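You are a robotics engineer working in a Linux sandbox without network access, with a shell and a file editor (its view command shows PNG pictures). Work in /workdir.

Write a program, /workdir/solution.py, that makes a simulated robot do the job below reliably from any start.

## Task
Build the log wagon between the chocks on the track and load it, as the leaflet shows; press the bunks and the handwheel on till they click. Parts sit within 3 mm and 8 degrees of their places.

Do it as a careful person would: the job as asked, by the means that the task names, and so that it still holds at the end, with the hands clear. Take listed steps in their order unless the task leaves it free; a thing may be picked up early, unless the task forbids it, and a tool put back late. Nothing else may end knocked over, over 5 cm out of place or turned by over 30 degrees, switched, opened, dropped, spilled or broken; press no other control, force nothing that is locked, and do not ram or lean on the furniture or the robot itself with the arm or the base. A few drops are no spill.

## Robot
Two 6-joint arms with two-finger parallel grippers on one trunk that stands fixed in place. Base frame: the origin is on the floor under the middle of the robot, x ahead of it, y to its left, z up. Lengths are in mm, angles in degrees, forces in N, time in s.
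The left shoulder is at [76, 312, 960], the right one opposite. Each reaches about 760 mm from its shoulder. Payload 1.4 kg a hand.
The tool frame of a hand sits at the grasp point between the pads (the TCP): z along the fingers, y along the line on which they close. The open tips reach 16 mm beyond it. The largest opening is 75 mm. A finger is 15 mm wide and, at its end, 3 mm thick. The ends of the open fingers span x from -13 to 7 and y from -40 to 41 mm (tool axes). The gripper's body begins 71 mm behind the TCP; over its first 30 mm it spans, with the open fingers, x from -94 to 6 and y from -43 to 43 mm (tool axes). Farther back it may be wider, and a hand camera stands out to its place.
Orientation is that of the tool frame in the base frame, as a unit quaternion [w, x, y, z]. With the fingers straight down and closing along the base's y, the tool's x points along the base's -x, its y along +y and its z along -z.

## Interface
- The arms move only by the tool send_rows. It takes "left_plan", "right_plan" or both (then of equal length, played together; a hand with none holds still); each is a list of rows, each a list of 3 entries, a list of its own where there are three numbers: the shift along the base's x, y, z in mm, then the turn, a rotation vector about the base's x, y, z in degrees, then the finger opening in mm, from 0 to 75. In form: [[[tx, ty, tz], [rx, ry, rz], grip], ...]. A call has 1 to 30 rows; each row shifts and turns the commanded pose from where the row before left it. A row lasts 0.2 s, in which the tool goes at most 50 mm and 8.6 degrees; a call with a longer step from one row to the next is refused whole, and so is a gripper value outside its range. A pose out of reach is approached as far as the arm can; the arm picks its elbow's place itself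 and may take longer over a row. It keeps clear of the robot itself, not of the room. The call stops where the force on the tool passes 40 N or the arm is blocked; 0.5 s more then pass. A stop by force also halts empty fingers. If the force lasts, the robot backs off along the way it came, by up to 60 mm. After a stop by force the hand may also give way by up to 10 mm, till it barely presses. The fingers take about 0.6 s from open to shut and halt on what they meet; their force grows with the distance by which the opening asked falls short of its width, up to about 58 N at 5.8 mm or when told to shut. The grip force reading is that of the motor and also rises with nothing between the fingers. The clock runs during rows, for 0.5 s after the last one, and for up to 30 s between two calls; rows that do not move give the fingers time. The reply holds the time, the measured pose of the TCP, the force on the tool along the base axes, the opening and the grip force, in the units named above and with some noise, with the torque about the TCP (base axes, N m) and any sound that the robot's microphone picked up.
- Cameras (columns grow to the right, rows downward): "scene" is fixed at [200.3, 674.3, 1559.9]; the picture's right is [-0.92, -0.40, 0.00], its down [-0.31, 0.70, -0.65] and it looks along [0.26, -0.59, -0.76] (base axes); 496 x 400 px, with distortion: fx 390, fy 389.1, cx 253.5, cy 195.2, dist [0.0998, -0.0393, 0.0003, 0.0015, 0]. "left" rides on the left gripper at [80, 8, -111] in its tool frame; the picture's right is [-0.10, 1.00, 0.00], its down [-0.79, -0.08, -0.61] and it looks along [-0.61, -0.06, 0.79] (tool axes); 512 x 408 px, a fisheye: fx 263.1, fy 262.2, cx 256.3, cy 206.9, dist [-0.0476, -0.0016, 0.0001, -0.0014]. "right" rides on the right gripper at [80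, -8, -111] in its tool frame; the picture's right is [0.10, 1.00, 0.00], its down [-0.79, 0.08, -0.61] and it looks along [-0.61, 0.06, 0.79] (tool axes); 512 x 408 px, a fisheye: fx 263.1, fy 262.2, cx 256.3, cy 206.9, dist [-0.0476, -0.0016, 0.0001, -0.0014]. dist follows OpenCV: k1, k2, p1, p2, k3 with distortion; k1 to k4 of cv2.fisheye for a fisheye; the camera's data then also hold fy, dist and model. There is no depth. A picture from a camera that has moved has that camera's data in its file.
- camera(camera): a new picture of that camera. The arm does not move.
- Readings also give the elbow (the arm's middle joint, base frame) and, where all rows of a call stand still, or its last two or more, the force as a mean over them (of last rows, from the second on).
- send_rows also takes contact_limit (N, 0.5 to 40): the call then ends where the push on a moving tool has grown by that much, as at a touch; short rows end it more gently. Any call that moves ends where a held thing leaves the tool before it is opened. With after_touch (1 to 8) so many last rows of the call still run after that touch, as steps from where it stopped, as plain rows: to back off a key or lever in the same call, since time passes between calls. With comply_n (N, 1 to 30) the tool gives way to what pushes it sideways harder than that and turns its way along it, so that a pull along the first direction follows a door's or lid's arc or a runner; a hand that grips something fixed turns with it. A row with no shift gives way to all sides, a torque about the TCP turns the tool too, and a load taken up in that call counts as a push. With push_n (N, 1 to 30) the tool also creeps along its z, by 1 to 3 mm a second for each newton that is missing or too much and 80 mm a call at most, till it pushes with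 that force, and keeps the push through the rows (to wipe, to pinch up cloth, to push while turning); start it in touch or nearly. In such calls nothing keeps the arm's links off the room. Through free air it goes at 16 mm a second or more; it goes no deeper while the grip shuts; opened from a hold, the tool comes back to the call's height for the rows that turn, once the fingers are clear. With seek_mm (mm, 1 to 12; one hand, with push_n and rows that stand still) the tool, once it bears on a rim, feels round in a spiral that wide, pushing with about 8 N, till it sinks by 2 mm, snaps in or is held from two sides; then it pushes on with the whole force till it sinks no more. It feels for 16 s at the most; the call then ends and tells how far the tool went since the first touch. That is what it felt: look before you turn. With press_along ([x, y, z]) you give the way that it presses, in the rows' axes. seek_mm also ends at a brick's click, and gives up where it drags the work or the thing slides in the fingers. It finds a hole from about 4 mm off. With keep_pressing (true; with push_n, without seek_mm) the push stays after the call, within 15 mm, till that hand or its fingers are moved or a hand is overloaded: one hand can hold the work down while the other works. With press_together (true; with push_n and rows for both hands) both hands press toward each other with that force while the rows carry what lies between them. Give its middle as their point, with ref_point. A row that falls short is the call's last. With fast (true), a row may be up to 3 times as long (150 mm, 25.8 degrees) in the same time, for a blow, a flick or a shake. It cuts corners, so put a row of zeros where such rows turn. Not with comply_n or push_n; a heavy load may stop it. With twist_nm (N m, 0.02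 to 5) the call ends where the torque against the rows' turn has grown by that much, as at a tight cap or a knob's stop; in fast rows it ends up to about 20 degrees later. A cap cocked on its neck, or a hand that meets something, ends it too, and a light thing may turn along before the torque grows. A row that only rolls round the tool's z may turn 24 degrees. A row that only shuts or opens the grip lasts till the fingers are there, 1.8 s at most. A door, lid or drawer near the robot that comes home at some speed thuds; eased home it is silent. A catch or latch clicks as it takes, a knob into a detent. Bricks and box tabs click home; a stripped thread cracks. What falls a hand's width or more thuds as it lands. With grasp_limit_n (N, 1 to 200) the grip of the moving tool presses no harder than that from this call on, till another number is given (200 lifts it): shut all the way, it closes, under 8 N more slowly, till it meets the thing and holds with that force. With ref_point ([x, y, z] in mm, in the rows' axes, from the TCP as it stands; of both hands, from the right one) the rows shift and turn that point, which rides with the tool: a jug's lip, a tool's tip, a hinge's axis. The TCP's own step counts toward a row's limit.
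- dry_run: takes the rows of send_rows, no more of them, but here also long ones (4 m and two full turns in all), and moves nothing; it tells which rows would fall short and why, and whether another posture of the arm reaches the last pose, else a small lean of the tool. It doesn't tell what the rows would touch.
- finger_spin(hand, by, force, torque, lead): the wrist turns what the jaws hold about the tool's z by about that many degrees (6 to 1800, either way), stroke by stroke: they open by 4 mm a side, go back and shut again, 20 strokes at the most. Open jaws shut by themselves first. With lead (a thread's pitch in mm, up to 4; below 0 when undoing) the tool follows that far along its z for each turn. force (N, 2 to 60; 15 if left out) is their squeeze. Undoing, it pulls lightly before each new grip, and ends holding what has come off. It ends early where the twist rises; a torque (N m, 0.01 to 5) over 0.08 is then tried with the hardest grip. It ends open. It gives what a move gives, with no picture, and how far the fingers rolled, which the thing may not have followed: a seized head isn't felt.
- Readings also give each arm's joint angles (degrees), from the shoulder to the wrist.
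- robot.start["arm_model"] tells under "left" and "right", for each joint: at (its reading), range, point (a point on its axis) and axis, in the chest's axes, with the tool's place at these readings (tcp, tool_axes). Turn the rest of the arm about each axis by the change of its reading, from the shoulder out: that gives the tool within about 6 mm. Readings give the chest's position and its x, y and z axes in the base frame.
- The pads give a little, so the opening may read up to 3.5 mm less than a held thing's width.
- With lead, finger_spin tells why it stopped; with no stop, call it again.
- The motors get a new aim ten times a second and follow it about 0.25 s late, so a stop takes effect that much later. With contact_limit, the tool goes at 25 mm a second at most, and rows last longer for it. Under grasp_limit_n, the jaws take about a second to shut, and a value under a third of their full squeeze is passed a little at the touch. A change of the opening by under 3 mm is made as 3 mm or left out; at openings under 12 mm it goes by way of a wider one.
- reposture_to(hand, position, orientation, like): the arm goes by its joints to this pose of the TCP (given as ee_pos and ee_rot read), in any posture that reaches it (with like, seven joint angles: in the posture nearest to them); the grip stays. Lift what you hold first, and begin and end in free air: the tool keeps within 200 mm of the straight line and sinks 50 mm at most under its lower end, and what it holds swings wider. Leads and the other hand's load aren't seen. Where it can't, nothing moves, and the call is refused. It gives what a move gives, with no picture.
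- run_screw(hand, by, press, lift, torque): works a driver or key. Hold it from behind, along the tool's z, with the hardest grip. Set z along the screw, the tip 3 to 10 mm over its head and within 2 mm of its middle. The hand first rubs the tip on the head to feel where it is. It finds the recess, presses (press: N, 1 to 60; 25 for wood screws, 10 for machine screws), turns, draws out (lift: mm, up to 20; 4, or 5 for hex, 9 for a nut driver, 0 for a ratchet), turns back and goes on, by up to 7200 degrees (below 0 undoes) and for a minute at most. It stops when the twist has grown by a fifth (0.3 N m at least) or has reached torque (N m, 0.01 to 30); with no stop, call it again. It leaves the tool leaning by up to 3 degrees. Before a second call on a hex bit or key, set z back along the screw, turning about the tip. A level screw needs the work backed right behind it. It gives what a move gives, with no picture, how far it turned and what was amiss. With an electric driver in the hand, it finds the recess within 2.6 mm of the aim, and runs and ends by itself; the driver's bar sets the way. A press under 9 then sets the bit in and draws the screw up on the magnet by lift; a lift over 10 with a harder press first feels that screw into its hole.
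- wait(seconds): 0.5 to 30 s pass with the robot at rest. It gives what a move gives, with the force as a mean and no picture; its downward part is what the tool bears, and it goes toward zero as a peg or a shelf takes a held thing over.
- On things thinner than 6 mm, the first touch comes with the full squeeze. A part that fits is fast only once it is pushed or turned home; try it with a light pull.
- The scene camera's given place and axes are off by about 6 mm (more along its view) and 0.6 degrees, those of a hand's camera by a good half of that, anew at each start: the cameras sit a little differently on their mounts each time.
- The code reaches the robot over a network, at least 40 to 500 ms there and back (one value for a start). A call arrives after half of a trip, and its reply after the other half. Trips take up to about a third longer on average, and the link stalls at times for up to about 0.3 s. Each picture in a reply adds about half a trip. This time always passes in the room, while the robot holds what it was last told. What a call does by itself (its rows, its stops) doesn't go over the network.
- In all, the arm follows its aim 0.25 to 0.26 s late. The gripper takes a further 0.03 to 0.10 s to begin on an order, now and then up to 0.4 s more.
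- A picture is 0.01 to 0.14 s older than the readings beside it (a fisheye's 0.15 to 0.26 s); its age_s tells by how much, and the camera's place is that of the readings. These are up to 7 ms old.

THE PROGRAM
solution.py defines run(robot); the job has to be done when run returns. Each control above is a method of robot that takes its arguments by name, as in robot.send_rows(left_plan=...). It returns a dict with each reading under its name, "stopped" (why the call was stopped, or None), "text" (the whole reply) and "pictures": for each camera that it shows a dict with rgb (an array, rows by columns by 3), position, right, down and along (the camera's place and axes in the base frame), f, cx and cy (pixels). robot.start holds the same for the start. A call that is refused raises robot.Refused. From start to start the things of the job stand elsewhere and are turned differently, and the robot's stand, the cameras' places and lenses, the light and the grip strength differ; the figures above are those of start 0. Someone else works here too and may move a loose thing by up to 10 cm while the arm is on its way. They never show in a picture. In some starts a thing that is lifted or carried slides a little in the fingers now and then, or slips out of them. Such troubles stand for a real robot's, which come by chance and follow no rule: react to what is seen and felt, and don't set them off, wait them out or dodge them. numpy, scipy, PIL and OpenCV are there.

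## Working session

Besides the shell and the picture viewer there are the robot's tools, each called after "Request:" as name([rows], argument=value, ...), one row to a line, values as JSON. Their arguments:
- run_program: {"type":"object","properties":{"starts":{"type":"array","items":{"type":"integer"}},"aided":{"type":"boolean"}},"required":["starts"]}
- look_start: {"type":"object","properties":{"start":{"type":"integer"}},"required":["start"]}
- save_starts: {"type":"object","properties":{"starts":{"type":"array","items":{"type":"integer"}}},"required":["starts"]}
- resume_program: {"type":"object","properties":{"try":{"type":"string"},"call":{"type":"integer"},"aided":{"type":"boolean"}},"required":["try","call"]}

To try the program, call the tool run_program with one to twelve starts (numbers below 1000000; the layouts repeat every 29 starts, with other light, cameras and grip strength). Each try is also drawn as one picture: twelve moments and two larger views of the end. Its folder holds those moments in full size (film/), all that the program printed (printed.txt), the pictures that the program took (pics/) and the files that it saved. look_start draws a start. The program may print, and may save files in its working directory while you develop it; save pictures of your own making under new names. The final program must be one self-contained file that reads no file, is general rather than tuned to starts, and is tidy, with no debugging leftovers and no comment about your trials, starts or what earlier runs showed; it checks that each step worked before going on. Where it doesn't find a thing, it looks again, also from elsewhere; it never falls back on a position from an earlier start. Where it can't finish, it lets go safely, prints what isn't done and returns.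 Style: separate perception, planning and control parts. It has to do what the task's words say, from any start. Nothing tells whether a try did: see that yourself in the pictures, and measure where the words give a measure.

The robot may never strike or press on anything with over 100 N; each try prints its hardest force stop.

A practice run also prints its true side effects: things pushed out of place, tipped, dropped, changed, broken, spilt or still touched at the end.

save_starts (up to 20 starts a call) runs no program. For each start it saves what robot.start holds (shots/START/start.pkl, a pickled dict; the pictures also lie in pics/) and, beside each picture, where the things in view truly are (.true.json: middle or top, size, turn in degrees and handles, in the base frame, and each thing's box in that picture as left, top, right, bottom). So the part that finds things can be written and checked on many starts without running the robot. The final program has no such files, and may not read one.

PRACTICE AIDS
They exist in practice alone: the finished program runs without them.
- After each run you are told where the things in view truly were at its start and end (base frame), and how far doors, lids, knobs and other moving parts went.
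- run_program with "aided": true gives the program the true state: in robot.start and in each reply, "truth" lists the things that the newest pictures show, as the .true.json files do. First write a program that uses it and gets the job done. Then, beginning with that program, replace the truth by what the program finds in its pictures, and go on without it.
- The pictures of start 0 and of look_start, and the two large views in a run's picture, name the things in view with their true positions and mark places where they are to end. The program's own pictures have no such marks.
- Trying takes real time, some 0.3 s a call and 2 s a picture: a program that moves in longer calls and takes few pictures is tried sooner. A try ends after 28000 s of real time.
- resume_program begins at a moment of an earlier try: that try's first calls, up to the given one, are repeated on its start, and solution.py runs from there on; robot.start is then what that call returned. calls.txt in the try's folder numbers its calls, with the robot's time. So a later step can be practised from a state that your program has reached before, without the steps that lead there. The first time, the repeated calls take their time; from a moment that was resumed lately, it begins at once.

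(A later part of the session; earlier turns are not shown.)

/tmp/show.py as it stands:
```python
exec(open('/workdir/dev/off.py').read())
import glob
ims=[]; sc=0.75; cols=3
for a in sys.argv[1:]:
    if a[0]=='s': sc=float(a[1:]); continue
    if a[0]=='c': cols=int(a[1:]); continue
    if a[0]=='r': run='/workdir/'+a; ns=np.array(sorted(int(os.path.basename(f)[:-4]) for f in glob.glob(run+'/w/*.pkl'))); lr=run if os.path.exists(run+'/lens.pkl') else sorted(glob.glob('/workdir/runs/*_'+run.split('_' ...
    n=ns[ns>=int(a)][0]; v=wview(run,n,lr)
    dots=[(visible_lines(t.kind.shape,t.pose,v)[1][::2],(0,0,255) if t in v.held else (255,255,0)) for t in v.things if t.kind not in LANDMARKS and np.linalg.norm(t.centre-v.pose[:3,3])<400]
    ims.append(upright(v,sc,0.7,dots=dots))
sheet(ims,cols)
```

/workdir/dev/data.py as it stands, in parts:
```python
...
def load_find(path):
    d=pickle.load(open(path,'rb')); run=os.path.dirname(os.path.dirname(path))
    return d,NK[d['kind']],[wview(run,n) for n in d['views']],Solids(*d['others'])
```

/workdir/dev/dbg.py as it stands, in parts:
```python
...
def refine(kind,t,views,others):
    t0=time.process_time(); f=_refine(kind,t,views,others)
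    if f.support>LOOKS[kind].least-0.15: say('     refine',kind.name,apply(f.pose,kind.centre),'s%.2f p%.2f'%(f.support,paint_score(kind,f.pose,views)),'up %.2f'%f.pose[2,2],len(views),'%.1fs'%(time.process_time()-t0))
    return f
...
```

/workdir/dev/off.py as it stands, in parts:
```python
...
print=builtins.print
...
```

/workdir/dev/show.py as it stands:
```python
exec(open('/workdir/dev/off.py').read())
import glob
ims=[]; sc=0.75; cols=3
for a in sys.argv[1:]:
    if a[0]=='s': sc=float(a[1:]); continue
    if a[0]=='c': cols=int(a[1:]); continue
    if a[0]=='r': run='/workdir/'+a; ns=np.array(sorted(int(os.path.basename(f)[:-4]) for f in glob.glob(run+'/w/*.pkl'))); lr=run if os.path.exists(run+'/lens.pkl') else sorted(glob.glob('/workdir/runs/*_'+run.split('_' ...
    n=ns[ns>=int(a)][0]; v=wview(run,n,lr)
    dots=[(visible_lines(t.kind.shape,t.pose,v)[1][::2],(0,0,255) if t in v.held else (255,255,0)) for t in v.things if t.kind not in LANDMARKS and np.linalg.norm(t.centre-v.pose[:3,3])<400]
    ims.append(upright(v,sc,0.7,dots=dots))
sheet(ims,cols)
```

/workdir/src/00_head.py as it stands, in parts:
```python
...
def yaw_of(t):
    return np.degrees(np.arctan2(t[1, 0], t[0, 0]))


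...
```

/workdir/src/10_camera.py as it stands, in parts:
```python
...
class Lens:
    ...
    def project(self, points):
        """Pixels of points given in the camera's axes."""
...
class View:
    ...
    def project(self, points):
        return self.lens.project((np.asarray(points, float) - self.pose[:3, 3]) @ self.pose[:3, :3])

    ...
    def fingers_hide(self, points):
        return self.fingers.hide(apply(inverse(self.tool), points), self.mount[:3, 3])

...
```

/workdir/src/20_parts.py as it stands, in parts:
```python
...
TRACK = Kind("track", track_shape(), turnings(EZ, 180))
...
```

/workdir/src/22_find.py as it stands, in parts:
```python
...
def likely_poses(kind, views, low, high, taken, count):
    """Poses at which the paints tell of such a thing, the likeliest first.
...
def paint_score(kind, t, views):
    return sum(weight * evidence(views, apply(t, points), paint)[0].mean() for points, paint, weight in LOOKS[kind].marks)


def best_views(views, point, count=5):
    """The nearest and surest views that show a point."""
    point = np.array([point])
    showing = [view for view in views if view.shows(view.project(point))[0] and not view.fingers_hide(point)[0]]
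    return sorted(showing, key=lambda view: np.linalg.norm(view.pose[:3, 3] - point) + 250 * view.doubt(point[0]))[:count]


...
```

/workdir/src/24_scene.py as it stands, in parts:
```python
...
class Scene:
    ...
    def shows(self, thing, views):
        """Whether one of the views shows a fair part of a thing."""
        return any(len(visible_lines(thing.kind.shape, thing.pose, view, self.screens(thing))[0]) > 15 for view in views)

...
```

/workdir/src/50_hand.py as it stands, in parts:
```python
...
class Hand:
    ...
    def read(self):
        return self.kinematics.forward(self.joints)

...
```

```bash
cd /workdir && cat src/42_grasps.py src/30_arm.py; cat /tmp/g1.py /tmp/f1.py; cat dev/dbg.py dev/off.py
```

```text
# ======================================================================================================
# Planning: grasps, and the way of a part to its place
# ======================================================================================================

HOVER = 28.0
DETOUR = 2.0
Site = collections.namedtuple("Site", "pose obstacles gap final", defaults=[False])
Hold = collections.namedtuple("Hold", "cost grip tool opening")
Transfer = collections.namedtuple("Transfer", "cost arm take put stage", defaults=[None])


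def stretch_cost(arm, tools, leeway):
    """What it costs to have the tool at each pose and a little above it; infinite out of reach."""
    low, high = (arm.solve(pose(height * EZ) @ tools) for height in (0, 18))
    spare = np.minimum(arm.spare(low), arm.spare(high))
    inward = np.maximum(low[:, 0] - 45, 0)
    beyond = np.maximum(-2 - spare, inward - 22).clip(0)
    return np.where(beyond <= leeway, (np.maximum(16 - spare, 0) / 9) ** 2 + (inward / 12) ** 2 + 3 * beyond, np.inf)


class Holds:
    """All ways for one arm to hold a part at a site; their room is worked out only when it is asked for.

    The tool's poses that have been tried in vain cost more. Leeway eases the demands on room and reach."""

    def __init__(self, arm, kind, site, ways, tried=(), leeway=0.0):
        self.arm, self.kind, self.site, self.ways, self.need = arm, kind, site, ways, -leeway
        tilts = kind.tilts if site.final else {}
        stances = site.pose @ np.array([*kind.symmetries, *tilts.values()])
        self.tools = stances @ np.reshape([grip.pose for grip in ways], (-1, 1, 4, 4))
        self.costs = np.full(self.tools.shape[:2], np.inf)
        upright = self.tools[..., 2, 2] < -0.3
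        if upright.any():
            roll = np.degrees(np.arcsin(np.abs(self.tools[upright][:, 2, 1])))
            self.costs[upright] = stretch_cost(arm, self.tools[upright], 1.5 * leeway) + (roll / 22) ** 2
        self.costs += np.r_[np.zeros(len(kind.symmetries)), (np.array(list(tilts)) / 3) ** 2]
        for tool in tried:
            self.costs += 3 * np.exp(-(((self.tools - tool) / [0.3, 0.3, 0.3, 25]) ** 2).sum((2, 3)))
        self.least = self.costs.min(1)
        self.obstacles = site.obstacles + kind.shape.body.at(site.pose)
        self.known = {}

    def best(self, k):
        """The best hold with the k-th grip, or None."""
        if k not in self.known:
            self.known[k] = self._search(k)
        return self.known[k]

    def offers(self, limit=np.inf, fitting=False):
        """Whether there is a hold that costs less than the limit."""
        return any(self.least[k] + self.ways[k].cost < limit and self.best(k) and self.best(k).cost + self.ways[k].cost < limit
                   for k in np.argsort(self.least) if self.ways[k].fitting or not fitting)

    def _search(self, k):
        order = np.argsort(self.costs[k])[:16]
        order = order[np.isfinite(self.costs[k, order])]
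        grip, found = self.ways[k], None
        if not len(order):
            return None
        for play in {self.site.gap, min(self.site.gap, 3.5), 2.0}:
            opening, tools = max(min(grip.width + 2 * play, 75), 12.5), self.tools[k, order]
            costs = self.costs[k, order] + 0.3 * (self.site.gap - play) + (play < 3)
            if found is not None and costs.min() > found.cost:
                continue
            rooms = self.arm.clearance(self.arm.solve(tools), opening, self.obstacles)
            costs += (np.maximum(2.5 - rooms, 0) / 2) ** 2 + 4 * np.maximum(-rooms, 0)
            for j in np.argsort(costs):
                if rooms[j] < self.need or found is not None and costs[j] > found.cost:
                    continue
                way = [shifted(tools[j], way_out(tools[j]) * height) for height in (7, 15, HOVER)]
                if self.arm.clearance(self.arm.solve(np.array(way)), opening, self.obstacles).min() >= self.need:
                    found = Hold(costs[j], grip, tools[j], opening)
        return found


def pairings(takes, puts, fitting):
    """The least that each grip of each arm can cost at two sites, as (cost, grip's number, holds, holds)."""
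    return [(cost, k, take, put) for take in takes for put in puts if take.arm is put.arm
            for k, cost in enumerate(take.least + put.least + [grip.cost for grip in take.ways])
            if cost < np.inf and (take.ways[k].fitting or not fitting)]


def best_transfer(options, limit=np.inf):
    """The cheapest of the pairings that has room at both sites, or None."""
    best = None
    for least, k, takes, puts in sorted(options, key=lambda option: option[0]):
        if least >= limit:
            break
        if puts.best(k) and takes.best(k):
            cost = takes.ways[k].cost + takes.best(k).cost + puts.best(k).cost
            if cost < limit:
                best, limit = Transfer(cost, takes.arm, takes.best(k), puts.best(k)), cost
    return best


def stages(kind, spots, obstacles):
    """Ways to set a part down on the mat at one of the spots, clear of the obstacles."""
    for spot, rest in itertools.product(spots, kind.rests):
        seen = []
        for yaw in range(0, 360, 30):
            released, settled = (flat_pose(*spot, MAT_Z, yaw) @ t for t in rest)
            if all(gap(kind.nearest(released, other), other)[1] > 5 for other in seen):
                seen.append(released)
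                if obstacles.distance(apply(settled, kind.shape.skin)).min() > 14:
                    yield Rest(released, settled)


def as_it_lies(part):
    """The part's kind with rough grips, which pinch it whichever way it is turned, and with its present rest."""
    kind, hull = copy.copy(part.kind), apply(part.pose, part.kind.shape.hull) - part.centre
    kind.symmetries, kind.axis, kind.grips = np.eye(4)[None], None, []
    kind.rests = [Rest(kind.lying(part.pose[:3, :3], 2), kind.lying(part.pose[:3, :3]))]
    for closing in turns(EZ, np.radians(range(0, 360, 15))) @ EY:
        low, high = np.sort(hull @ closing)[[0, -1]]
        middle = part.centre + closing * (low + high) / 2
        points = middle + np.outer((0, 2.5, 4.5), EZ)
        ways = grips(high - low, closing, -EZ, points, LEANS, fitting=False, cost=(high - low) / 10)
        kind.grips += [grip._replace(pose=inverse(part.pose) @ grip.pose, rough=True) for grip in ways if grip.width < 62]
    return kind


class Route:
    """Plans how a part gets from where it lies to its place: at once, or by way of the mat."""

    def __init__(self, arms, part, kind, goal, scene, tried):
        self.arms, self.part, self.kind, self.scene, self.tried = arms, part, kind, scene, tried
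        self.obstacles = scene.room + scene.solids(part)
        self.takes, self.puts = self.holds(part.pose, 8), [] if goal is None else self.holds(goal, 4, True)

    def holds(self, t, play, final=False):
        site = Site(t, self.obstacles, play, final)
        return [Holds(arm, self.kind, site, self.kind.grips, self.tried, 1.0 * final) for arm in self.arms]

    def stages(self, topple):
        found = stages(self.kind, self.scene.free_spots(self.part), self.scene.solids(self.part))
        return [stage for stage in found if topple or np.array_equal(*stage)]

    def direct(self, limit=np.inf):
        return best_transfer(pairings(self.takes, self.puts, True), limit)

    def staged(self, limit=np.inf):
        """The first transfer of the best way by the mat, with the cost of both."""
        options, best = [], None
        for stage in self.stages(False) if self.can_put(limit) and self.can_take() else ():
            holds = self.holds(stage.settled, 6)
            legs = pairings(self.takes, holds, False), pairings(holds, self.puts, True)
            if all(legs):
                options.append(([min(option[0] for option in leg) for leg in legs], legs, stage))
        for least, legs, stage in sorted(options, key=lambda option: sum(option[0]))[:24]:
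            first = sum(least) < limit and best_transfer(legs[0], limit - least[1])
            second = first and best_transfer(legs[1], limit - first.cost)
            if second:
                best = first._replace(cost=first.cost + second.cost, stage=stage)
                limit = best.cost - 0.5
        return best

    def can_take(self):
        return any(takes.offers() for takes in self.takes)

    def can_put(self, limit=np.inf):
        return any(puts.offers(limit, True) for puts in self.puts)

    def nearer(self):
        """A transfer to the mat that leaves the part more upright, or else just in the open."""
        options = []
        for stage in self.stages(True) if self.can_take() else ():
            leg = pairings(self.takes, self.holds(stage.released, 3), False)
            if leg:
                options.append((min(option[0] for option in leg) + 12 * (1 - stage.settled[2, 2]), leg, stage))
        for _, leg, stage in sorted(options, key=lambda option: option[0])[:40]:
            first = best_transfer(leg)
            if first:
                return first._replace(stage=stage)
        return None


def plan_release(arm, part, width, t, obstacles, final=False):
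    """How an arm can have the part that it holds at a pose and let go of it there, or None."""
    return Holds(arm, part.kind, Site(t, obstacles, 7, final), [Grip(inverse(part.own), width, 0.0, True)], leeway=2.6).best(0)


def plan_putting_away(arm, part, width, scene):
    """A stage on which an arm can let go of the part that it holds: upright, or else just as it is held."""
    spots, others = scene.free_spots(part), scene.solids(part)
    options = sorted(stages(part.kind, spots, others), key=lambda stage: -stage.released[2, 2])
    options += [Rest(*[flat_pose(*spot, MAT_Z) @ part.kind.lying(part.pose[:3, :3], 5)] * 2) for spot in spots]
    holds = ((plan_release(arm, part, width, stage.released, scene.room + others), stage) for stage in options)
    best = min(itertools.islice((pair for pair in holds if pair[0]), 6), key=lambda pair: pair[0].cost, default=None)
# ======================================================================================================
# The arms' geometry, and how their true poses differ from their readings
# ======================================================================================================

JOINTS = [0, 1, 3, 4, 5, 6]


def read_pose(reading, side):
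    w, x, y, z = reading[side + "_ee_rot"]
    return pose(reading[side + "_ee_pos"], Rotation.from_quat([x, y, z, w]).as_matrix())


class Kinematics:
    """Six joints: one upright, three parallel, and two that cross in the wrist."""

    def __init__(self, start, side):
        model = start["arm_model"][side]
        chest = pose(start["chest position"], np.array(start["chest axes"]).T)
        self.rest = np.array(model["at"])[JOINTS]
        self.limits = np.array(model["range"])[JOINTS]
        self.points = apply(chest, np.array(model["point"])[JOINTS])
        self.axes = unit(np.array(model["axis"])[JOINTS] @ chest[:3, :3].T)
        self.tool = chest @ pose(model["tcp"], np.array(model["tool_axes"]).T)
        self.tool[:3, :3] = Rotation.from_matrix(self.tool[:3, :3]).as_matrix()
        self.wrist = self.points[5] + self.axes[5] * ((self.points[4] - self.points[5]) @ self.axes[5])
        self.plane = np.cross(self.axes[0], self.axes[1]) + 1j * self.axes[0]
        self.links = np.diff(self.points[1:4] @ self.plane)
        self.straight = self.rest[2] + np.degrees(np.angle(self.links[0] / self.links[1]))

    def chain(self, q):
        """Tool poses, and the joints' points and axes, for an array of joint angles."""
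        q = np.radians(np.asarray(q, float) - self.rest)
        t = np.broadcast_to(np.eye(4), q.shape[:-1] + (4, 4))
        points, axes = [], []
        for k in range(6):
            points.append(t[..., :3, :3] @ self.points[k] + t[..., :3, 3])
            axes.append(t[..., :3, :3] @ self.axes[k])
            step = np.zeros(t.shape) + np.eye(4)
            step[..., :3, :3] = turns(self.axes[k], q[..., k])
            step[..., :3, 3] = self.points[k] - step[..., :3, :3] @ self.points[k]
            t = t @ step
        return t @ self.tool, np.stack(points, -2), np.stack(axes, -2)

    def forward(self, q):
        return self.chain(q)[0]

    def solve(self, t):
        """Joint angles, elbow up, for an array of tool poses; the elbow is straight where one is too far."""
        def angle(axis, a, b):
            return np.arctan2(np.cross(a, b) @ axis, (a * b).sum(-1) - (a @ axis) * (b @ axis))

        up, normal, bend, roll = self.axes[[0, 1, 4, 5]]
        move = np.asarray(t) @ inverse(self.tool)
        wrist = move[..., :3, :3] @ self.wrist + move[..., :3, 3] - self.points[0]
        swing = angle(up, self.wrist - self.points[0], wrist)
        back = turns(up, -swing)
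        wrist, rot = (back @ wrist[..., None])[..., 0] + self.points[0], back @ move[..., :3, :3]
        rest = angle(bend, normal, roll)
        flex = np.sign(rest) * np.arccos(np.clip(rot @ roll @ normal, -1, 1)) - rest
        pitch = angle(normal, turns(bend, flex) @ roll, rot @ roll)
        twist = angle(roll, bend, turns(bend, -flex) @ turns(normal, -pitch) @ rot @ bend)
        target = (wrist - turns(normal, pitch) @ (self.wrist - self.points[3]) - self.points[1]) @ self.plane
        a, b = self.links
        cosine = (np.abs(target) ** 2 - abs(a) ** 2 - abs(b) ** 2) / (2 * abs(a * b))
        elbow = np.angle(a / b) + np.arccos(np.clip(cosine, -1, 1))
        shoulder = np.angle(target / (a + b * np.exp(1j * elbow)))
        change = np.stack([swing, shoulder, elbow, pitch - shoulder - elbow, flex, twist], -1)
        middle = self.limits.mean(1)
        return middle + wrapped(self.rest + np.degrees(change) - middle)

    def within(self, q):
        """The angles, kept inside the joints' limits and away from a straight elbow, where the arm is unsteady."""
        low, high = self.limits.T
        return np.clip(q, np.maximum(low + 0.5, [-999, -999, self.straight + 19, -999, -999, -999]), high - 0.5)

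    def spare(self, q):
        """Degrees left to the nearest joint limit; a nearly straight elbow counts as one."""
        low = np.maximum(self.limits[:, 0], [-180, -180, self.straight + 26, -180, 20, -180])
        high = np.minimum(self.limits[:, 1], [180, 180, 180, 180, 160, 180])
        return np.minimum(q - low, high - q).min(-1)


class Calibration:
    """Learns, picture by picture, where an arm's camera truly is when the motors give a reading.

    The state holds the joints' offsets, their sag under gravity, the offset of the mat's coordinates,
    an error of the camera's mount, and a remainder that holds only near the present posture."""

    MASSES = (1.5, 1.0, 0.5, 0.4, 0.7)
    REMAINDER = np.r_[[1.0] * 3, np.radians([0.3] * 3)]
    ORIGIN = slice(12, 15)

    def __init__(self, kinematics):
        self.kinematics, self.mount, self.posture = kinematics, np.eye(4), None
        self.state = np.r_[np.zeros(6), 0, 0.03, 0.08, 0.4, 0.6, 0, np.zeros(15)]
        spread = np.r_[0.5, 0.6, 0.45, 2.5, 2.2, 2.6, 0.01, 0.05, 0.07, 0.35, 0.9, 0.6, 20, 20, 2,
                       [0.5] * 3, np.radians([0.5] * 3), self.REMAINDER]
        self.covariance = np.diag(spread ** 2)

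    def _gravity(self, tool, points, axes):
        centres = [*(points[1:4] + points[2:5]) / 2, points[5], apply(tool, (-45, 0, -90))]
        return np.array([sum(axes[j] @ np.cross(centres[k] - points[j], -9.81e-3 * self.MASSES[k] * EZ)
                             for k in range(max(j - 1, 0), 5)) for j in range(6)])

    def _near(self, q):
        return 1.0 if self.posture is None else np.exp(-(np.linalg.norm(q - self.posture) / 45) ** 2)

    def _predict(self, read):
        """The camera's pose at a reading of the tool's pose, and its derivative by the state."""
        q = self.kinematics.solve(read)
        plain = self.kinematics.chain(q)
        load = self._gravity(*plain)
        tool, points, axes = self.kinematics.chain(q + self.state[:6] + self.state[6:12] * load)
        camera = tool @ inverse(plain[0]) @ read @ self.mount @ nudged(np.eye(4), self.state[15:21])
        joints = np.radians(np.c_[np.cross(axes, camera[:3, 3] - points), axes].T)
        jacobian = np.c_[joints, joints * load, np.eye(6, 3), np.kron(np.eye(2), camera[:3, :3]), np.eye(6)]
        return nudged(shifted(camera, self.state[self.ORIGIN]), self._near(q) * self.state[21:]), jacobian

    def share_origin(self, other):
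        """Takes over what the other arm has learnt of the mat's coordinates."""
        k = self.ORIGIN
        self.state[k], self.covariance[k, k] = other.state[k], other.covariance[k, k] + np.eye(3)

    def tool(self, read):
        return self._predict(read)[0] @ inverse(self.mount)

    def reading_for(self, tool):
        read = tool
        for _ in range(3):
            read = read @ inverse(self.tool(read)) @ tool
        return read

    def expect(self, read):
        """The camera's pose at this reading, with its covariance."""
        q = self.kinematics.solve(read)
        kept = 0.95 * self._near(q)
        self.state[21:] *= kept / 0.95
        self.covariance[21:] *= kept
        self.covariance[:, 21:] *= kept
        self.covariance[21:, 21:] += np.diag((1 - kept ** 2) * self.REMAINDER ** 2)
        self.posture = q
        camera, jacobian = self._predict(read)
        return camera, jacobian @ self.covariance @ jacobian.T

    def learn(self, read, camera, covariance):
        """Takes in the camera's pose and its covariance, as they are once a picture has been fitted."""
        state, spread = self.state.copy(), self.covariance
        for _ in range(3):
            expected, jacobian = self._predict(read)
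            before = jacobian @ spread @ jacobian.T
            gain = spread @ jacobian.T @ np.linalg.inv(before)
            self.state = state + gain @ (difference(camera, expected) + jacobian @ (self.state - state))
        values, vectors = np.linalg.eigh(before - covariance)
        self.covariance = spread - gain @ (vectors * np.maximum(values, 0)) @ vectors.T @ gain.T
import sys; runs=sys.argv[1:]; sys.argv=['x']
exec(open('/workdir/dev/off.py').read())
def say(*a): pass
for r in runs:
    d,kind,views,others=load_find(sorted(glob.glob(r+'/f/*_track.pkl'))[0])
    L=[v for v in views if v.side=='left'][:3]; R=[v for v in views if v.side=='right'][:3]
    found=_find(TRACK,L,d['low'],d['high'],1,others)[0]
    if not found: print(r,'NOT FOUND'); continue
    t=found[0]; out=[]
    for v in R:
        cells=list(itertools.product((0,-1,1),repeat=2))
        fits=[fit_shape(TRACK.shape,shifted(t,GRID*np.r_[c,0]),[v],spread_prior(RESTING)) for c in cells]
        m=np.array([f.support+0.3*paint_score(TRACK,f.pose,[v]) for f in fits]); o=np.argsort(-m)
        out.append('%s %.2f next %.2f'%(cells[o[0]],m[o[0]],m[o[1]]))
    print(r[5:],(t-d['found'][0])[:2,3].round(1),'%.1f'%wrapped(yaw_of(t)-yaw_of(d['found'][0]),180),' | '.join(out),flush=True)
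import sys; runs=sys.argv[1:]; sys.argv=['x']
exec(open('/workdir/dev/off.py').read())
def say(*a): pass
ims=[]
for r in runs:
    f=sorted(glob.glob(r+'/f/*_frame.pkl'))[0]
    d,kind,views,others=load_find(f)
    if not d['found']: continue
    t=d['found'][0]; near=best_views(views,apply(t,kind.centre))
    out=[]
    for tt in (t,t@spun(EZ,180)):
        pts=apply(tt,[(*STAFF,z) for z in (50,56,62,68)])
        staff=Shape(cylinder((*STAFF,43),(*STAFF,70.8),2.5),1.5)
        ev=evidence(near,pts,'dark'); 
        fit=fit_shape(FRAME.shape,tt,near,spread_prior(SEATED))
        sup=[support(*edge_terms(staff,fit.pose,v,2,others),np.zeros(6)) for v in near]
        out.append('dark %.2f seen %.1f sup %.3f edges %s'%(ev[0].mean(),ev[1].mean(),fit.support,np.round(sup,1)))
        if r==runs[0]: ims+=[crop(v,pts[1],32,4,0.7,[(v.project(pts),(0,0,255))]) for v in near]
    print(r[5:],'yaw %4.0f'%yaw_of(t),' | '.join(out))
sheet(ims,len(ims)//2)
# ---- development harness ----
import pickle, time, os, re, traceback
np.set_printoptions(precision=2, suppress=True, linewidth=200)
cv2.setNumThreads(1)
class DBG:
    n=0; f=None; truth={}; t0=time.process_time(); shot=0; robot=None
def say(*a):
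    if DBG.f is None: DBG.f=open('log.txt','w')
    print('[%d %.0fs]'%(DBG.n,time.process_time()-DBG.t0),*a,file=DBG.f,flush=True)
_call=Link.call
def call(self,name,**a):
    DBG.n+=1
    r=_call(self,name,**a)
    if r.get('truth'): DBG.last_truth=r['truth']
    for t in r.get('truth',[]): DBG.truth[(t['name'],tuple(t['centre']))]=t
    txt=r['text']; extra=[l for l in txt.split('\n') if not re.match(r'(time_s|left_|right_|chest|$)',l)]
    if name!='camera' and (r.get('stopped') or len(extra)>DBG.__dict__.get('quiet',1)): say('   >>',name,{k:v for k,v in a.items() if 'plan' not in k},r.get('stopped'),' / '.join(extra)[:400])
    return r
Link.call=call
def dd(a,b):
    d=difference(a,b); d[3:]=np.degrees(d[3:]); return d
def overlay(v,things,scene,centre,name,half=80,sc=3):
    u=np.round(v.project(centre)).astype(int); u=np.clip(u,half-20,[511-half+20,407-half+20])
    im=cv2.warpAffine(v.rgb[:,:,::-1],np.array([[-sc,0,sc*(u[0]+half)],[0,-sc,sc*(u[1]+half)]],float),(2*half*sc,2*half*sc),flags=cv2.INTER_CUBIC)
    im=(255*(im/255.)**0.7).astype(np.uint8)
    for t,col in zip(things,[(0,0,255),(255,255,0),(0,255,255),(255,0,255)]*3):
        for q in (u+half-visible_lines(t.kind.shape,t.pose,v,scene.screens(t))[1])*sc: cv2.circle(im,tuple(np.round(q*16).astype(int)),14,col,-1,cv2.LINE_AA,4)
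    cv2.putText(im,name,(5,18),0,0.55,(0,255,255),2); os.makedirs('o',exist_ok=True); cv2.imwrite('o/'+name+'.jpg',im,[1,88])
_look=Worker.look
def look(self,hands,spreads=None,expected=None):
    before={t:t.pose for t in spreads or {}}; own={t:t.own for t in before}; tools=[h.tool for h in hands]
    missing=_look(self,hands,spreads,expected); views=list(self.scene.views)[-len(hands):]
    for k,(h,v,t) in enumerate(zip(hands,views,tools)):
        name='%03d'%v.n
        say('  look',name,h.side,'share %.2f'%v.share,'innov',dd(h.tool,t),'doubt %.2f'%v.doubt(h.tool[:3,3]))
        if spreads: overlay(v,list(spreads),self.scene,list(spreads)[0].centre,name)
        if DBG.__dict__.get('keep',True):
            os.makedirs('w',exist_ok=True)
            pickle.dump(dict(rgb=v.rgb,side=h.side,pose=v.pose,cov=v.covariance,share=v.share,mount=v.mount,opening=v.fingers.opening,screens=(v.screens.poses,v.screens.halves,v.screens.round),things=[(t.kind.name,t.pose,t is h.held) for t in self.scene.things]),open('w/'+name+'.pkl','wb'))
    for t in self.scene.of(TRACK):
        if t in self.fits and t not in before: say('      (track)',' '.join('%.2f/%d'%e for e in self.fits[t].each),'sup %.2f'%self.fits[t].support,t.pose[:3,3])
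    for t in before:
        f=self.fits.get(t)
        say('     ',t.kind.name,'MISSING' if t in missing else 'HIDDEN' if f is None else ' '.join('%.2f/%d'%e for e in f.each),'own moved',dd(t.own,own[t]),'at',t.pose[:3,3])
    return missing
Worker.look=look
class _P(pickle.Pickler):
    def persistent_id(s,o):
        if isinstance(o,Kind): return ('kind',o.name)
        if isinstance(o,type) and globals().get(o.__name__) is o: return ('class',o.__name__)
        if o is DBG.robot: return ('robot','')
class _U(pickle.Unpickler):
    def persistent_load(s,p):
        if p[0]=='kind': return [k for k in globals().values() if isinstance(k,Kind) and k.name==p[1]][0]
        return globals()[p[1]] if p[0]=='class' else DBG.robot
def checkpoint(w,name):
    views=w.scene.views; w.scene.views=collections.deque(maxlen=views.maxlen); reading=w.link.reading; w.link.reading={k:v for k,v in reading.items() if k!='pictures'}
    with open('cp_%s.pkl'%name,'wb') as f: _P(f).dump((w,DBG.n,DBG.truth))
    w.scene.views=views; w.link.reading=reading; say('== checkpoint',name,'call',DBG.n)
def restore(robot,path):
    DBG.robot=robot; w,DBG.n,DBG.truth=_U(open(path,'rb')).load(); return w
def save_lens(robot):
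    if 'left' in robot.start.get('pictures',{}): pickle.dump(robot.start['pictures'],open('lens.pkl','wb'))

_restore=restore
def restore(robot,path):
    w=_restore(robot,path)
    for h in w.hands:
        h.strain=np.zeros(6)
        if not hasattr(h,'wander'): h.wander=np.zeros(6); h.last_joints=h.motors
    return w
_plan=Job.plan
def plan(self,place):
    t0=time.process_time(); r=_plan(self,place)
    if r is None: say('PLAN',place.name,'NONE','%.1fs'%(time.process_time()-t0)); return r
    part,tr=r; say('PLAN',place.name,part.centre,tr.arm.side,'cost %.1f'%tr.cost,'take',tr.take.tool[:3,2],'%.0f'%tr.take.opening,'put',tr.put.tool[:3,2],'%.0f'%tr.put.opening,'stage',tr.stage and tr.stage.settled[:3,3],'%.1fs'%(time.process_time()-t0)); return r
Job.plan=plan
def traced(cls,name,show):
    f=getattr(cls,name)
    def g(self,*a,**k):
        r=f(self,*a,**k); say('  ',name,*show(self,r,*a)); return r
    setattr(cls,name,g)
def _miss(f): m=f.place.miss(f.part); return m[0],'%.1f'%m[1]
traced(Fitting,'align',lambda s,r,*a:_miss(s)); traced(Fitting,'lower',lambda s,r,*a:(a[0],*_miss(s),s.hand.force))
traced(Fitting,'run',lambda s,r,*a:('RESULT',s.place.name,*_miss(s)))
traced(Hand,'feel_in',lambda s,r,*a:(s.side,s.force,s.tool[:3,3])); traced(Worker,'rake',lambda s,r,*a:('RAKED',a[1].centre,'r %.0f'%np.linalg.norm((a[1].centre-a[0].arm.base)[:2]))); traced(Worker,'let_go',lambda s,r,*a:(a[0].force,))
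traced(Hand,'bear',lambda s,r,*a:(s.side,'%.0f'%a[1],'clicks',s.link.clicks,'F',s.force,'tip',apply(s.tool,a[0]),'strain',s.strain.round(1))); traced(Worker,'take',lambda s,r,*a:('opening',a[0].opening))
Builder=Job
_refine=refine
def refine(kind,t,views,others):
    t0=time.process_time(); f=_refine(kind,t,views,others)
    if f.support>LOOKS[kind].least-0.15: say('     refine',kind.name,apply(f.pose,kind.centre),'s%.2f p%.2f'%(f.support,paint_score(kind,f.pose,views)),'up %.2f'%f.pose[2,2],len(views),'%.1fs'%(time.process_time()-t0))
    return f
_find=find
def find(kind,views,low,high,count,others,hints=(),margin=0.):
    r=_find(kind,views,low,high,count,others,hints,margin); say('FIND',kind.name,count,len(views),'views ->',[apply(t,kind.centre) for t in r[0]],len(r[1]))
    if getattr(DBG,'keepfind',True) and DBG.f is not None:
        os.makedirs('f',exist_ok=True); pickle.dump(dict(kind=kind.name,views=[getattr(v,'n',None) for v in views],low=low,high=high,count=count,others=(others.poses,others.halves,others.round),hints=hints,found=r[0]),open('f/%03d_%s.pkl'%(DBG.n,kind.name.replace(' ','')),'wb'))
    return r
_snap=Worker.snap
def snap(self,hand):
    v=_snap(self,hand); v.n=DBG.n; return v
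Worker.snap=snap

import builtins
def print(*a,**k):
    if 'file' in k: return builtins.print(*a,**k)
    say('PRINT',*a); DBG.troubles=DBG.__dict__.get('troubles',0)+1
    if str(a[0]).startswith(('Not done','The wagon','CRASH','calls')): builtins.print(*[str(x)[:60] for x in a])
_work_on=Job.work_on
def work_on(self,place):
    if DBG.n>2000 or DBG.__dict__.get('troubles',0)>11: raise RuntimeError('dev cap')
    checkpoint(self,'%04d'%DBG.n); return _work_on(self,place)
Job.work_on=work_on
_glide=Hand.glide
def glide(self,point,goal,*a):
    n=DBG.n; r=_glide(self,point,goal,*a); say('     glide',self.side,'left %.1f'%r,'off',(apply(self.tool,point)-goal)[:2],'F',self.force,DBG.n-n,'calls'); return r
Hand.glide=glide
for _n in ('search','put_away','withdraw','review','set_down'): traced(Job,_n,lambda s,r,*a:(r if not isinstance(r,np.ndarray) else r[:3,3],))
_run=run
def run(robot):
    DBG.robot=robot; save_lens(robot)
    try: _run(robot)
    except Exception: say(traceback.format_exc()); print('CRASH',traceback.format_exc()[-400:])
    print('calls',DBG.n,'cpu %.0f'%(time.process_time()-DBG.t0))
traced(Snapping,'run',lambda s,r,*a:('SNAPPED',s.place.name,*_miss(s)))
_restore2=restore
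def restore(robot,path):
    w=_restore2(robot,path)
    for p in w.places: p.snaps=p.kind in (BUNK,HANDWHEEL); p.presses=getattr(p,'presses',0)
    return w
_restore3=restore
def restore(robot,path):
    w=_restore3(robot,path)
    if not hasattr(w,'bound_for'): w.bound_for=w.rack=None
    w.link.hands=w.hands
    return w
_plan_stroke=plan_stroke
def plan_stroke(arm,part,held,*a):
    t0=time.process_time(); s=_plan_stroke(arm,part,held,*a)
    if s is None: say('PLAN stroke NONE')
    else: tool=s.first@inverse(held); say('PLAN stroke',part.kind.name,part.centre,'r %.0f'%np.linalg.norm((part.centre-arm.base)[:2]),'yaw %.0f'%yaw_of(part.pose),'shift',s.shift[:2],'up',s.first[:3,2],'q',arm.solve(tool).round(),'%.1fs'%(time.process_time()-t0))
    return s

_ps=plan_snapping
def plan_snapping(arm,other,*a):
    t0=time.process_time(); r=_ps(arm,other,*a)
    say('PLAN snapping',r and ('cost %.1f %.1f'%(r[0].cost,r[1].cost),r[0].tool[:3,2].round(2).tolist(),r[1].tool[:3,2].round(2).tolist(),apply(r[1].tool,r[1].tip).round().tolist()),'%.1fs'%(time.process_time()-t0)); return r
_restore4=restore
def restore(robot,path):
    w=_restore4(robot,path)
    for h in w.hands: h.mount_support=getattr(h,'mount_support',0.9)
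    return w
exec(open('/workdir/dev/data.py').read())
exec(open('/workdir/dev/dbg.py').read())
sys.tracebacklimit=6
print=builtins.print
def say(*a): builtins.print(*a)
def checkpoint(w,name): pass
```

```bash
cd /workdir && head -20 runs/059_start32/log.txt | cut -c1-170; ls runs/059_start32/w | head -8; rm -f v/a.png; python3 dev/show.py s0.8 c3 runs/059_start32 $(ls runs/059_start32/w | head -6 | sed 's/.pkl//') 2>&1 | tail -3; sed -n 1,80p src/50_hand.py
```

```text
[2 0s]   look 002 left share 0.92 innov [14.76 -9.42  5.75 -2.94 -3.69 -1.41] doubt 0.39
[4 0s]   look 004 left share 0.90 innov [ 1.11  0.23 -1.18  0.16  0.13  0.07] doubt 0.40
[6 0s]   look 006 left share 0.92 innov [-0.32 -0.22  1.45 -0.18 -0.25 -0.01] doubt 0.36
[9 1s]   look 009 right share 0.93 innov [15.65 -0.79  1.58  0.66 -1.62 -0.42] doubt 0.55
[11 1s]   look 011 right share 0.93 innov [-0.59 -1.43 -0.19 -0.32  0.09  0.08] doubt 0.55
[13 1s]   look 013 right share 0.96 innov [ 2.94  1.67 -0.52  0.75 -0.02 -0.2 ] doubt 0.52
[14 2s]      refine track [598.55  44.45 742.  ] s0.51 p0.74 up 1.00 4 0.9s
[14 3s]      refine track [598.46 128.59 742.  ] s0.39 p0.43 up 1.00 4 0.8s
[14 3s] FIND track 1 6 views -> [array([598.55,  44.45, 742.  ])] 1
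[14 3s]      refine leaflet [750.34 -17.54 760.03] s0.93 p0.06 up 1.00 3 0.3s
[14 4s]      refine leaflet [753.78   8.17 757.8 ] s0.67 p0.06 up 1.00 5 0.4s
[14 4s] FIND leaflet 1 6 views -> [array([750.34, -17.54, 760.03])] 0
[17 4s]   look 017 left share 0.93 innov [ 0.69  0.6  -0.18  0.23 -0.04 -0.01] doubt 0.33
[20 4s]   look 020 right share 0.97 innov [-0.64 -2.78 -0.03 -0.6   0.02  0.09] doubt 0.44
[23 4s]   look 023 left share 0.92 innov [-0.35 -0.88  0.52 -0.3  -0.03 -0.06] doubt 0.31
[25 4s]   look 025 left share 0.78 innov [ 1.17  0.05  0.32 -0.08 -0.33  0.02] doubt 0.42
[27 4s]   look 027 left share 0.79 innov [ 0.7  -1.29  0.27 -0.16 -0.17  0.06] doubt 0.38
[29 4s]   look 029 left share 0.87 innov [-0.79  0.09  1.06  0.04 -0.08  0.03] doubt 0.29
[31 4s]   look 031 left share 0.91 innov [-0.77  0.18  0.22  0.01 -0.09  0.02] doubt 0.34
[33 5s]   look 033 left share 0.87 innov [ 0.27 -0.4   0.41  0.18 -0.2   0.04] doubt 0.35
002.pkl
004.pkl
006.pkl
009.pkl
011.pkl
013.pkl
017.pkl
020.pkl
# ======================================================================================================
# Control: driving one arm
# ======================================================================================================

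class Trouble(Exception):
    """A step did not work."""


class Link:
    """The robot, with its latest readings. A stop sets the aims of both hands to where they are."""

    def __init__(self, robot):
        self.robot, self.reading, self.clicks, self.hands = robot, robot.start, 0, []

    def call(self, name, **arguments):
        try:
            reply = getattr(self.robot, name)(**arguments)
        except self.robot.Refused as refusal:
            raise Trouble(f"{name} was refused: {refusal}") from refusal
        if "left_ee_pos" in reply:
            self.reading = reply
        for hand in self.hands if reply.get("stopped") else ():
            hand.forget_aim()
        heard = reply["text"].partition("heard:")[2].partition("\n")[0]
        self.clicks += "snap" in heard or "click" in heard
        return reply


class Hand:
    """Moves an arm to true poses.

    A joint follows its motor with some play, and the motor trails its aim by its friction, so each joint
    is led by both. The aims are kept with a slow offset in them; a quicker one fades as the arm moves.
    Under a load the motors give way, by so many degrees to the newton metre."""

    PLAY = np.array([0.15, 0.055, 0.0, 0.0, 0.11, 0.06])
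    TRAIL = np.array([0.08, 0.28, 0.13, 0.58, 0.6, 0.58])
    GIVE = np.array([0.2, 0.19, 0.19, 4.9, 5.0, 5.0])

    def __init__(self, link, side):
        self.link, self.side = link, side
        self.arm = Arm(link.reading, side)
        self.kinematics, self.calibration = self.arm.kinematics, self.arm.calibration
        self.forget_aim()
        self.last_joints = self.motors
        self.asked_opening = min(self.opening, 75.0)
        self.held, self.carrier = None, None
        picture = link.reading["pictures"][side]
        self.lens, self.mount_support = Lens(picture), 0.4
        self.nominal_mount = self.calibration.mount = inverse(self.read) @ View(picture, self.lens, self.opening).pose

    @property
    def motors(self):
        return self.kinematics.solve(read_pose(self.link.reading, self.side))

    @property
    def joints(self):
        motors = self.motors
        self.last_joints = np.clip(self.last_joints, motors - self.PLAY, motors + self.PLAY)
        return self.last_joints

    @property
    def read(self):
        return self.kinematics.forward(self.joints)

    @property
    def tool(self):
        return self.calibration.tool(self.read)

    pose = tool

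    @property
    def solids(self):
        return self.arm.solids(self.posture, self.opening)

    @property
    def load(self):
        return None if self.held is None else apply(self.held.own, self.held.kind.shape.skin)

    @property
```

View /workdir/v/a.png

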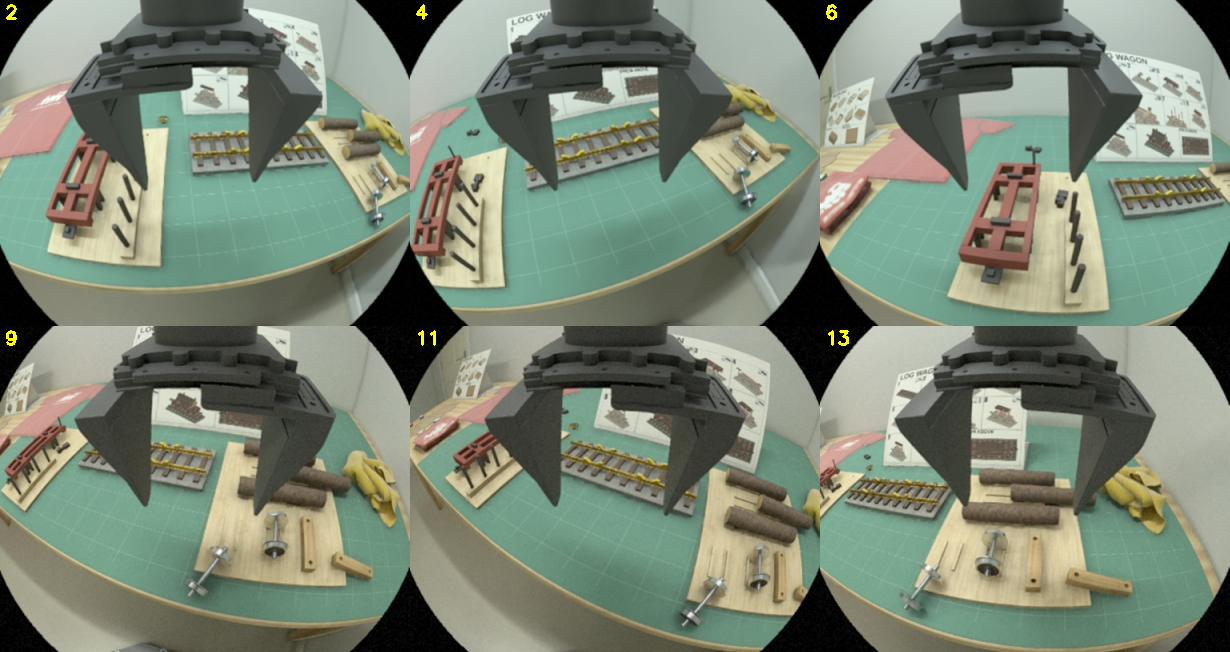

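```bash
cd /workdir && cat > /tmp/g2.py <<'EOF'
import sys; runs=sys.argv[1:]; sys.argv=['x']
exec(open('/workdir/dev/off.py').read())
for r in runs:
    d,kind,views,others=load_find(sorted(glob.glob(r+'/f/*_track.pkl'))[0])
    L=[v for v in views if v.side=='left'][:3]
    t=d['found'][0]
    print(r,t[:3,3],len(best_views(L,t[:3,3])),[ (v.shows(v.project(t[None,:3,3]))[0], v.fingers_hide(t[None,:3,3])[0]) for v in L])
    f=refine(TRACK,t,L,others); print(f.support,paint_score(TRACK,f.pose,L))
    print([ (p[:2,3].round(),round(yaw_of(p))) for p in likely_poses(TRACK,L,np.array(d['low'],float),np.array(d['high'],float),others,4)])
EOF
python3 /tmp/g2.py runs/059_start32 runs/059_start40 2>&1 | tail -12 | cut -c1-250
```

```text
runs/059_start32 [598.55  44.45 742.  ] 2 [(np.True_, np.True_), (np.True_, np.False_), (np.True_, np.False_)]
     refine track [598.55  44.01 742.  ] s0.52 p0.61 up 1.00 3 0.9s
0.5236685798761471 0.6053095
[(array([598.,  48.]), 90), (array([598., 128.]), 90), (array([598., -37.]), 90), (array([548.,  43.]), 90)]
runs/059_start40 [581.44  50.81 742.  ] 2 [(np.True_, np.True_), (np.True_, np.False_), (np.True_, np.False_)]
     refine track [581.35  50.29 742.  ] s0.54 p0.63 up 1.00 3 0.9s
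0.5422529455210698 0.6255952
[(array([578.,  53.]), 90), (array([578., 133.]), 90), (array([578., -27.]), 90), (array([663., 143.]), 6)]
```

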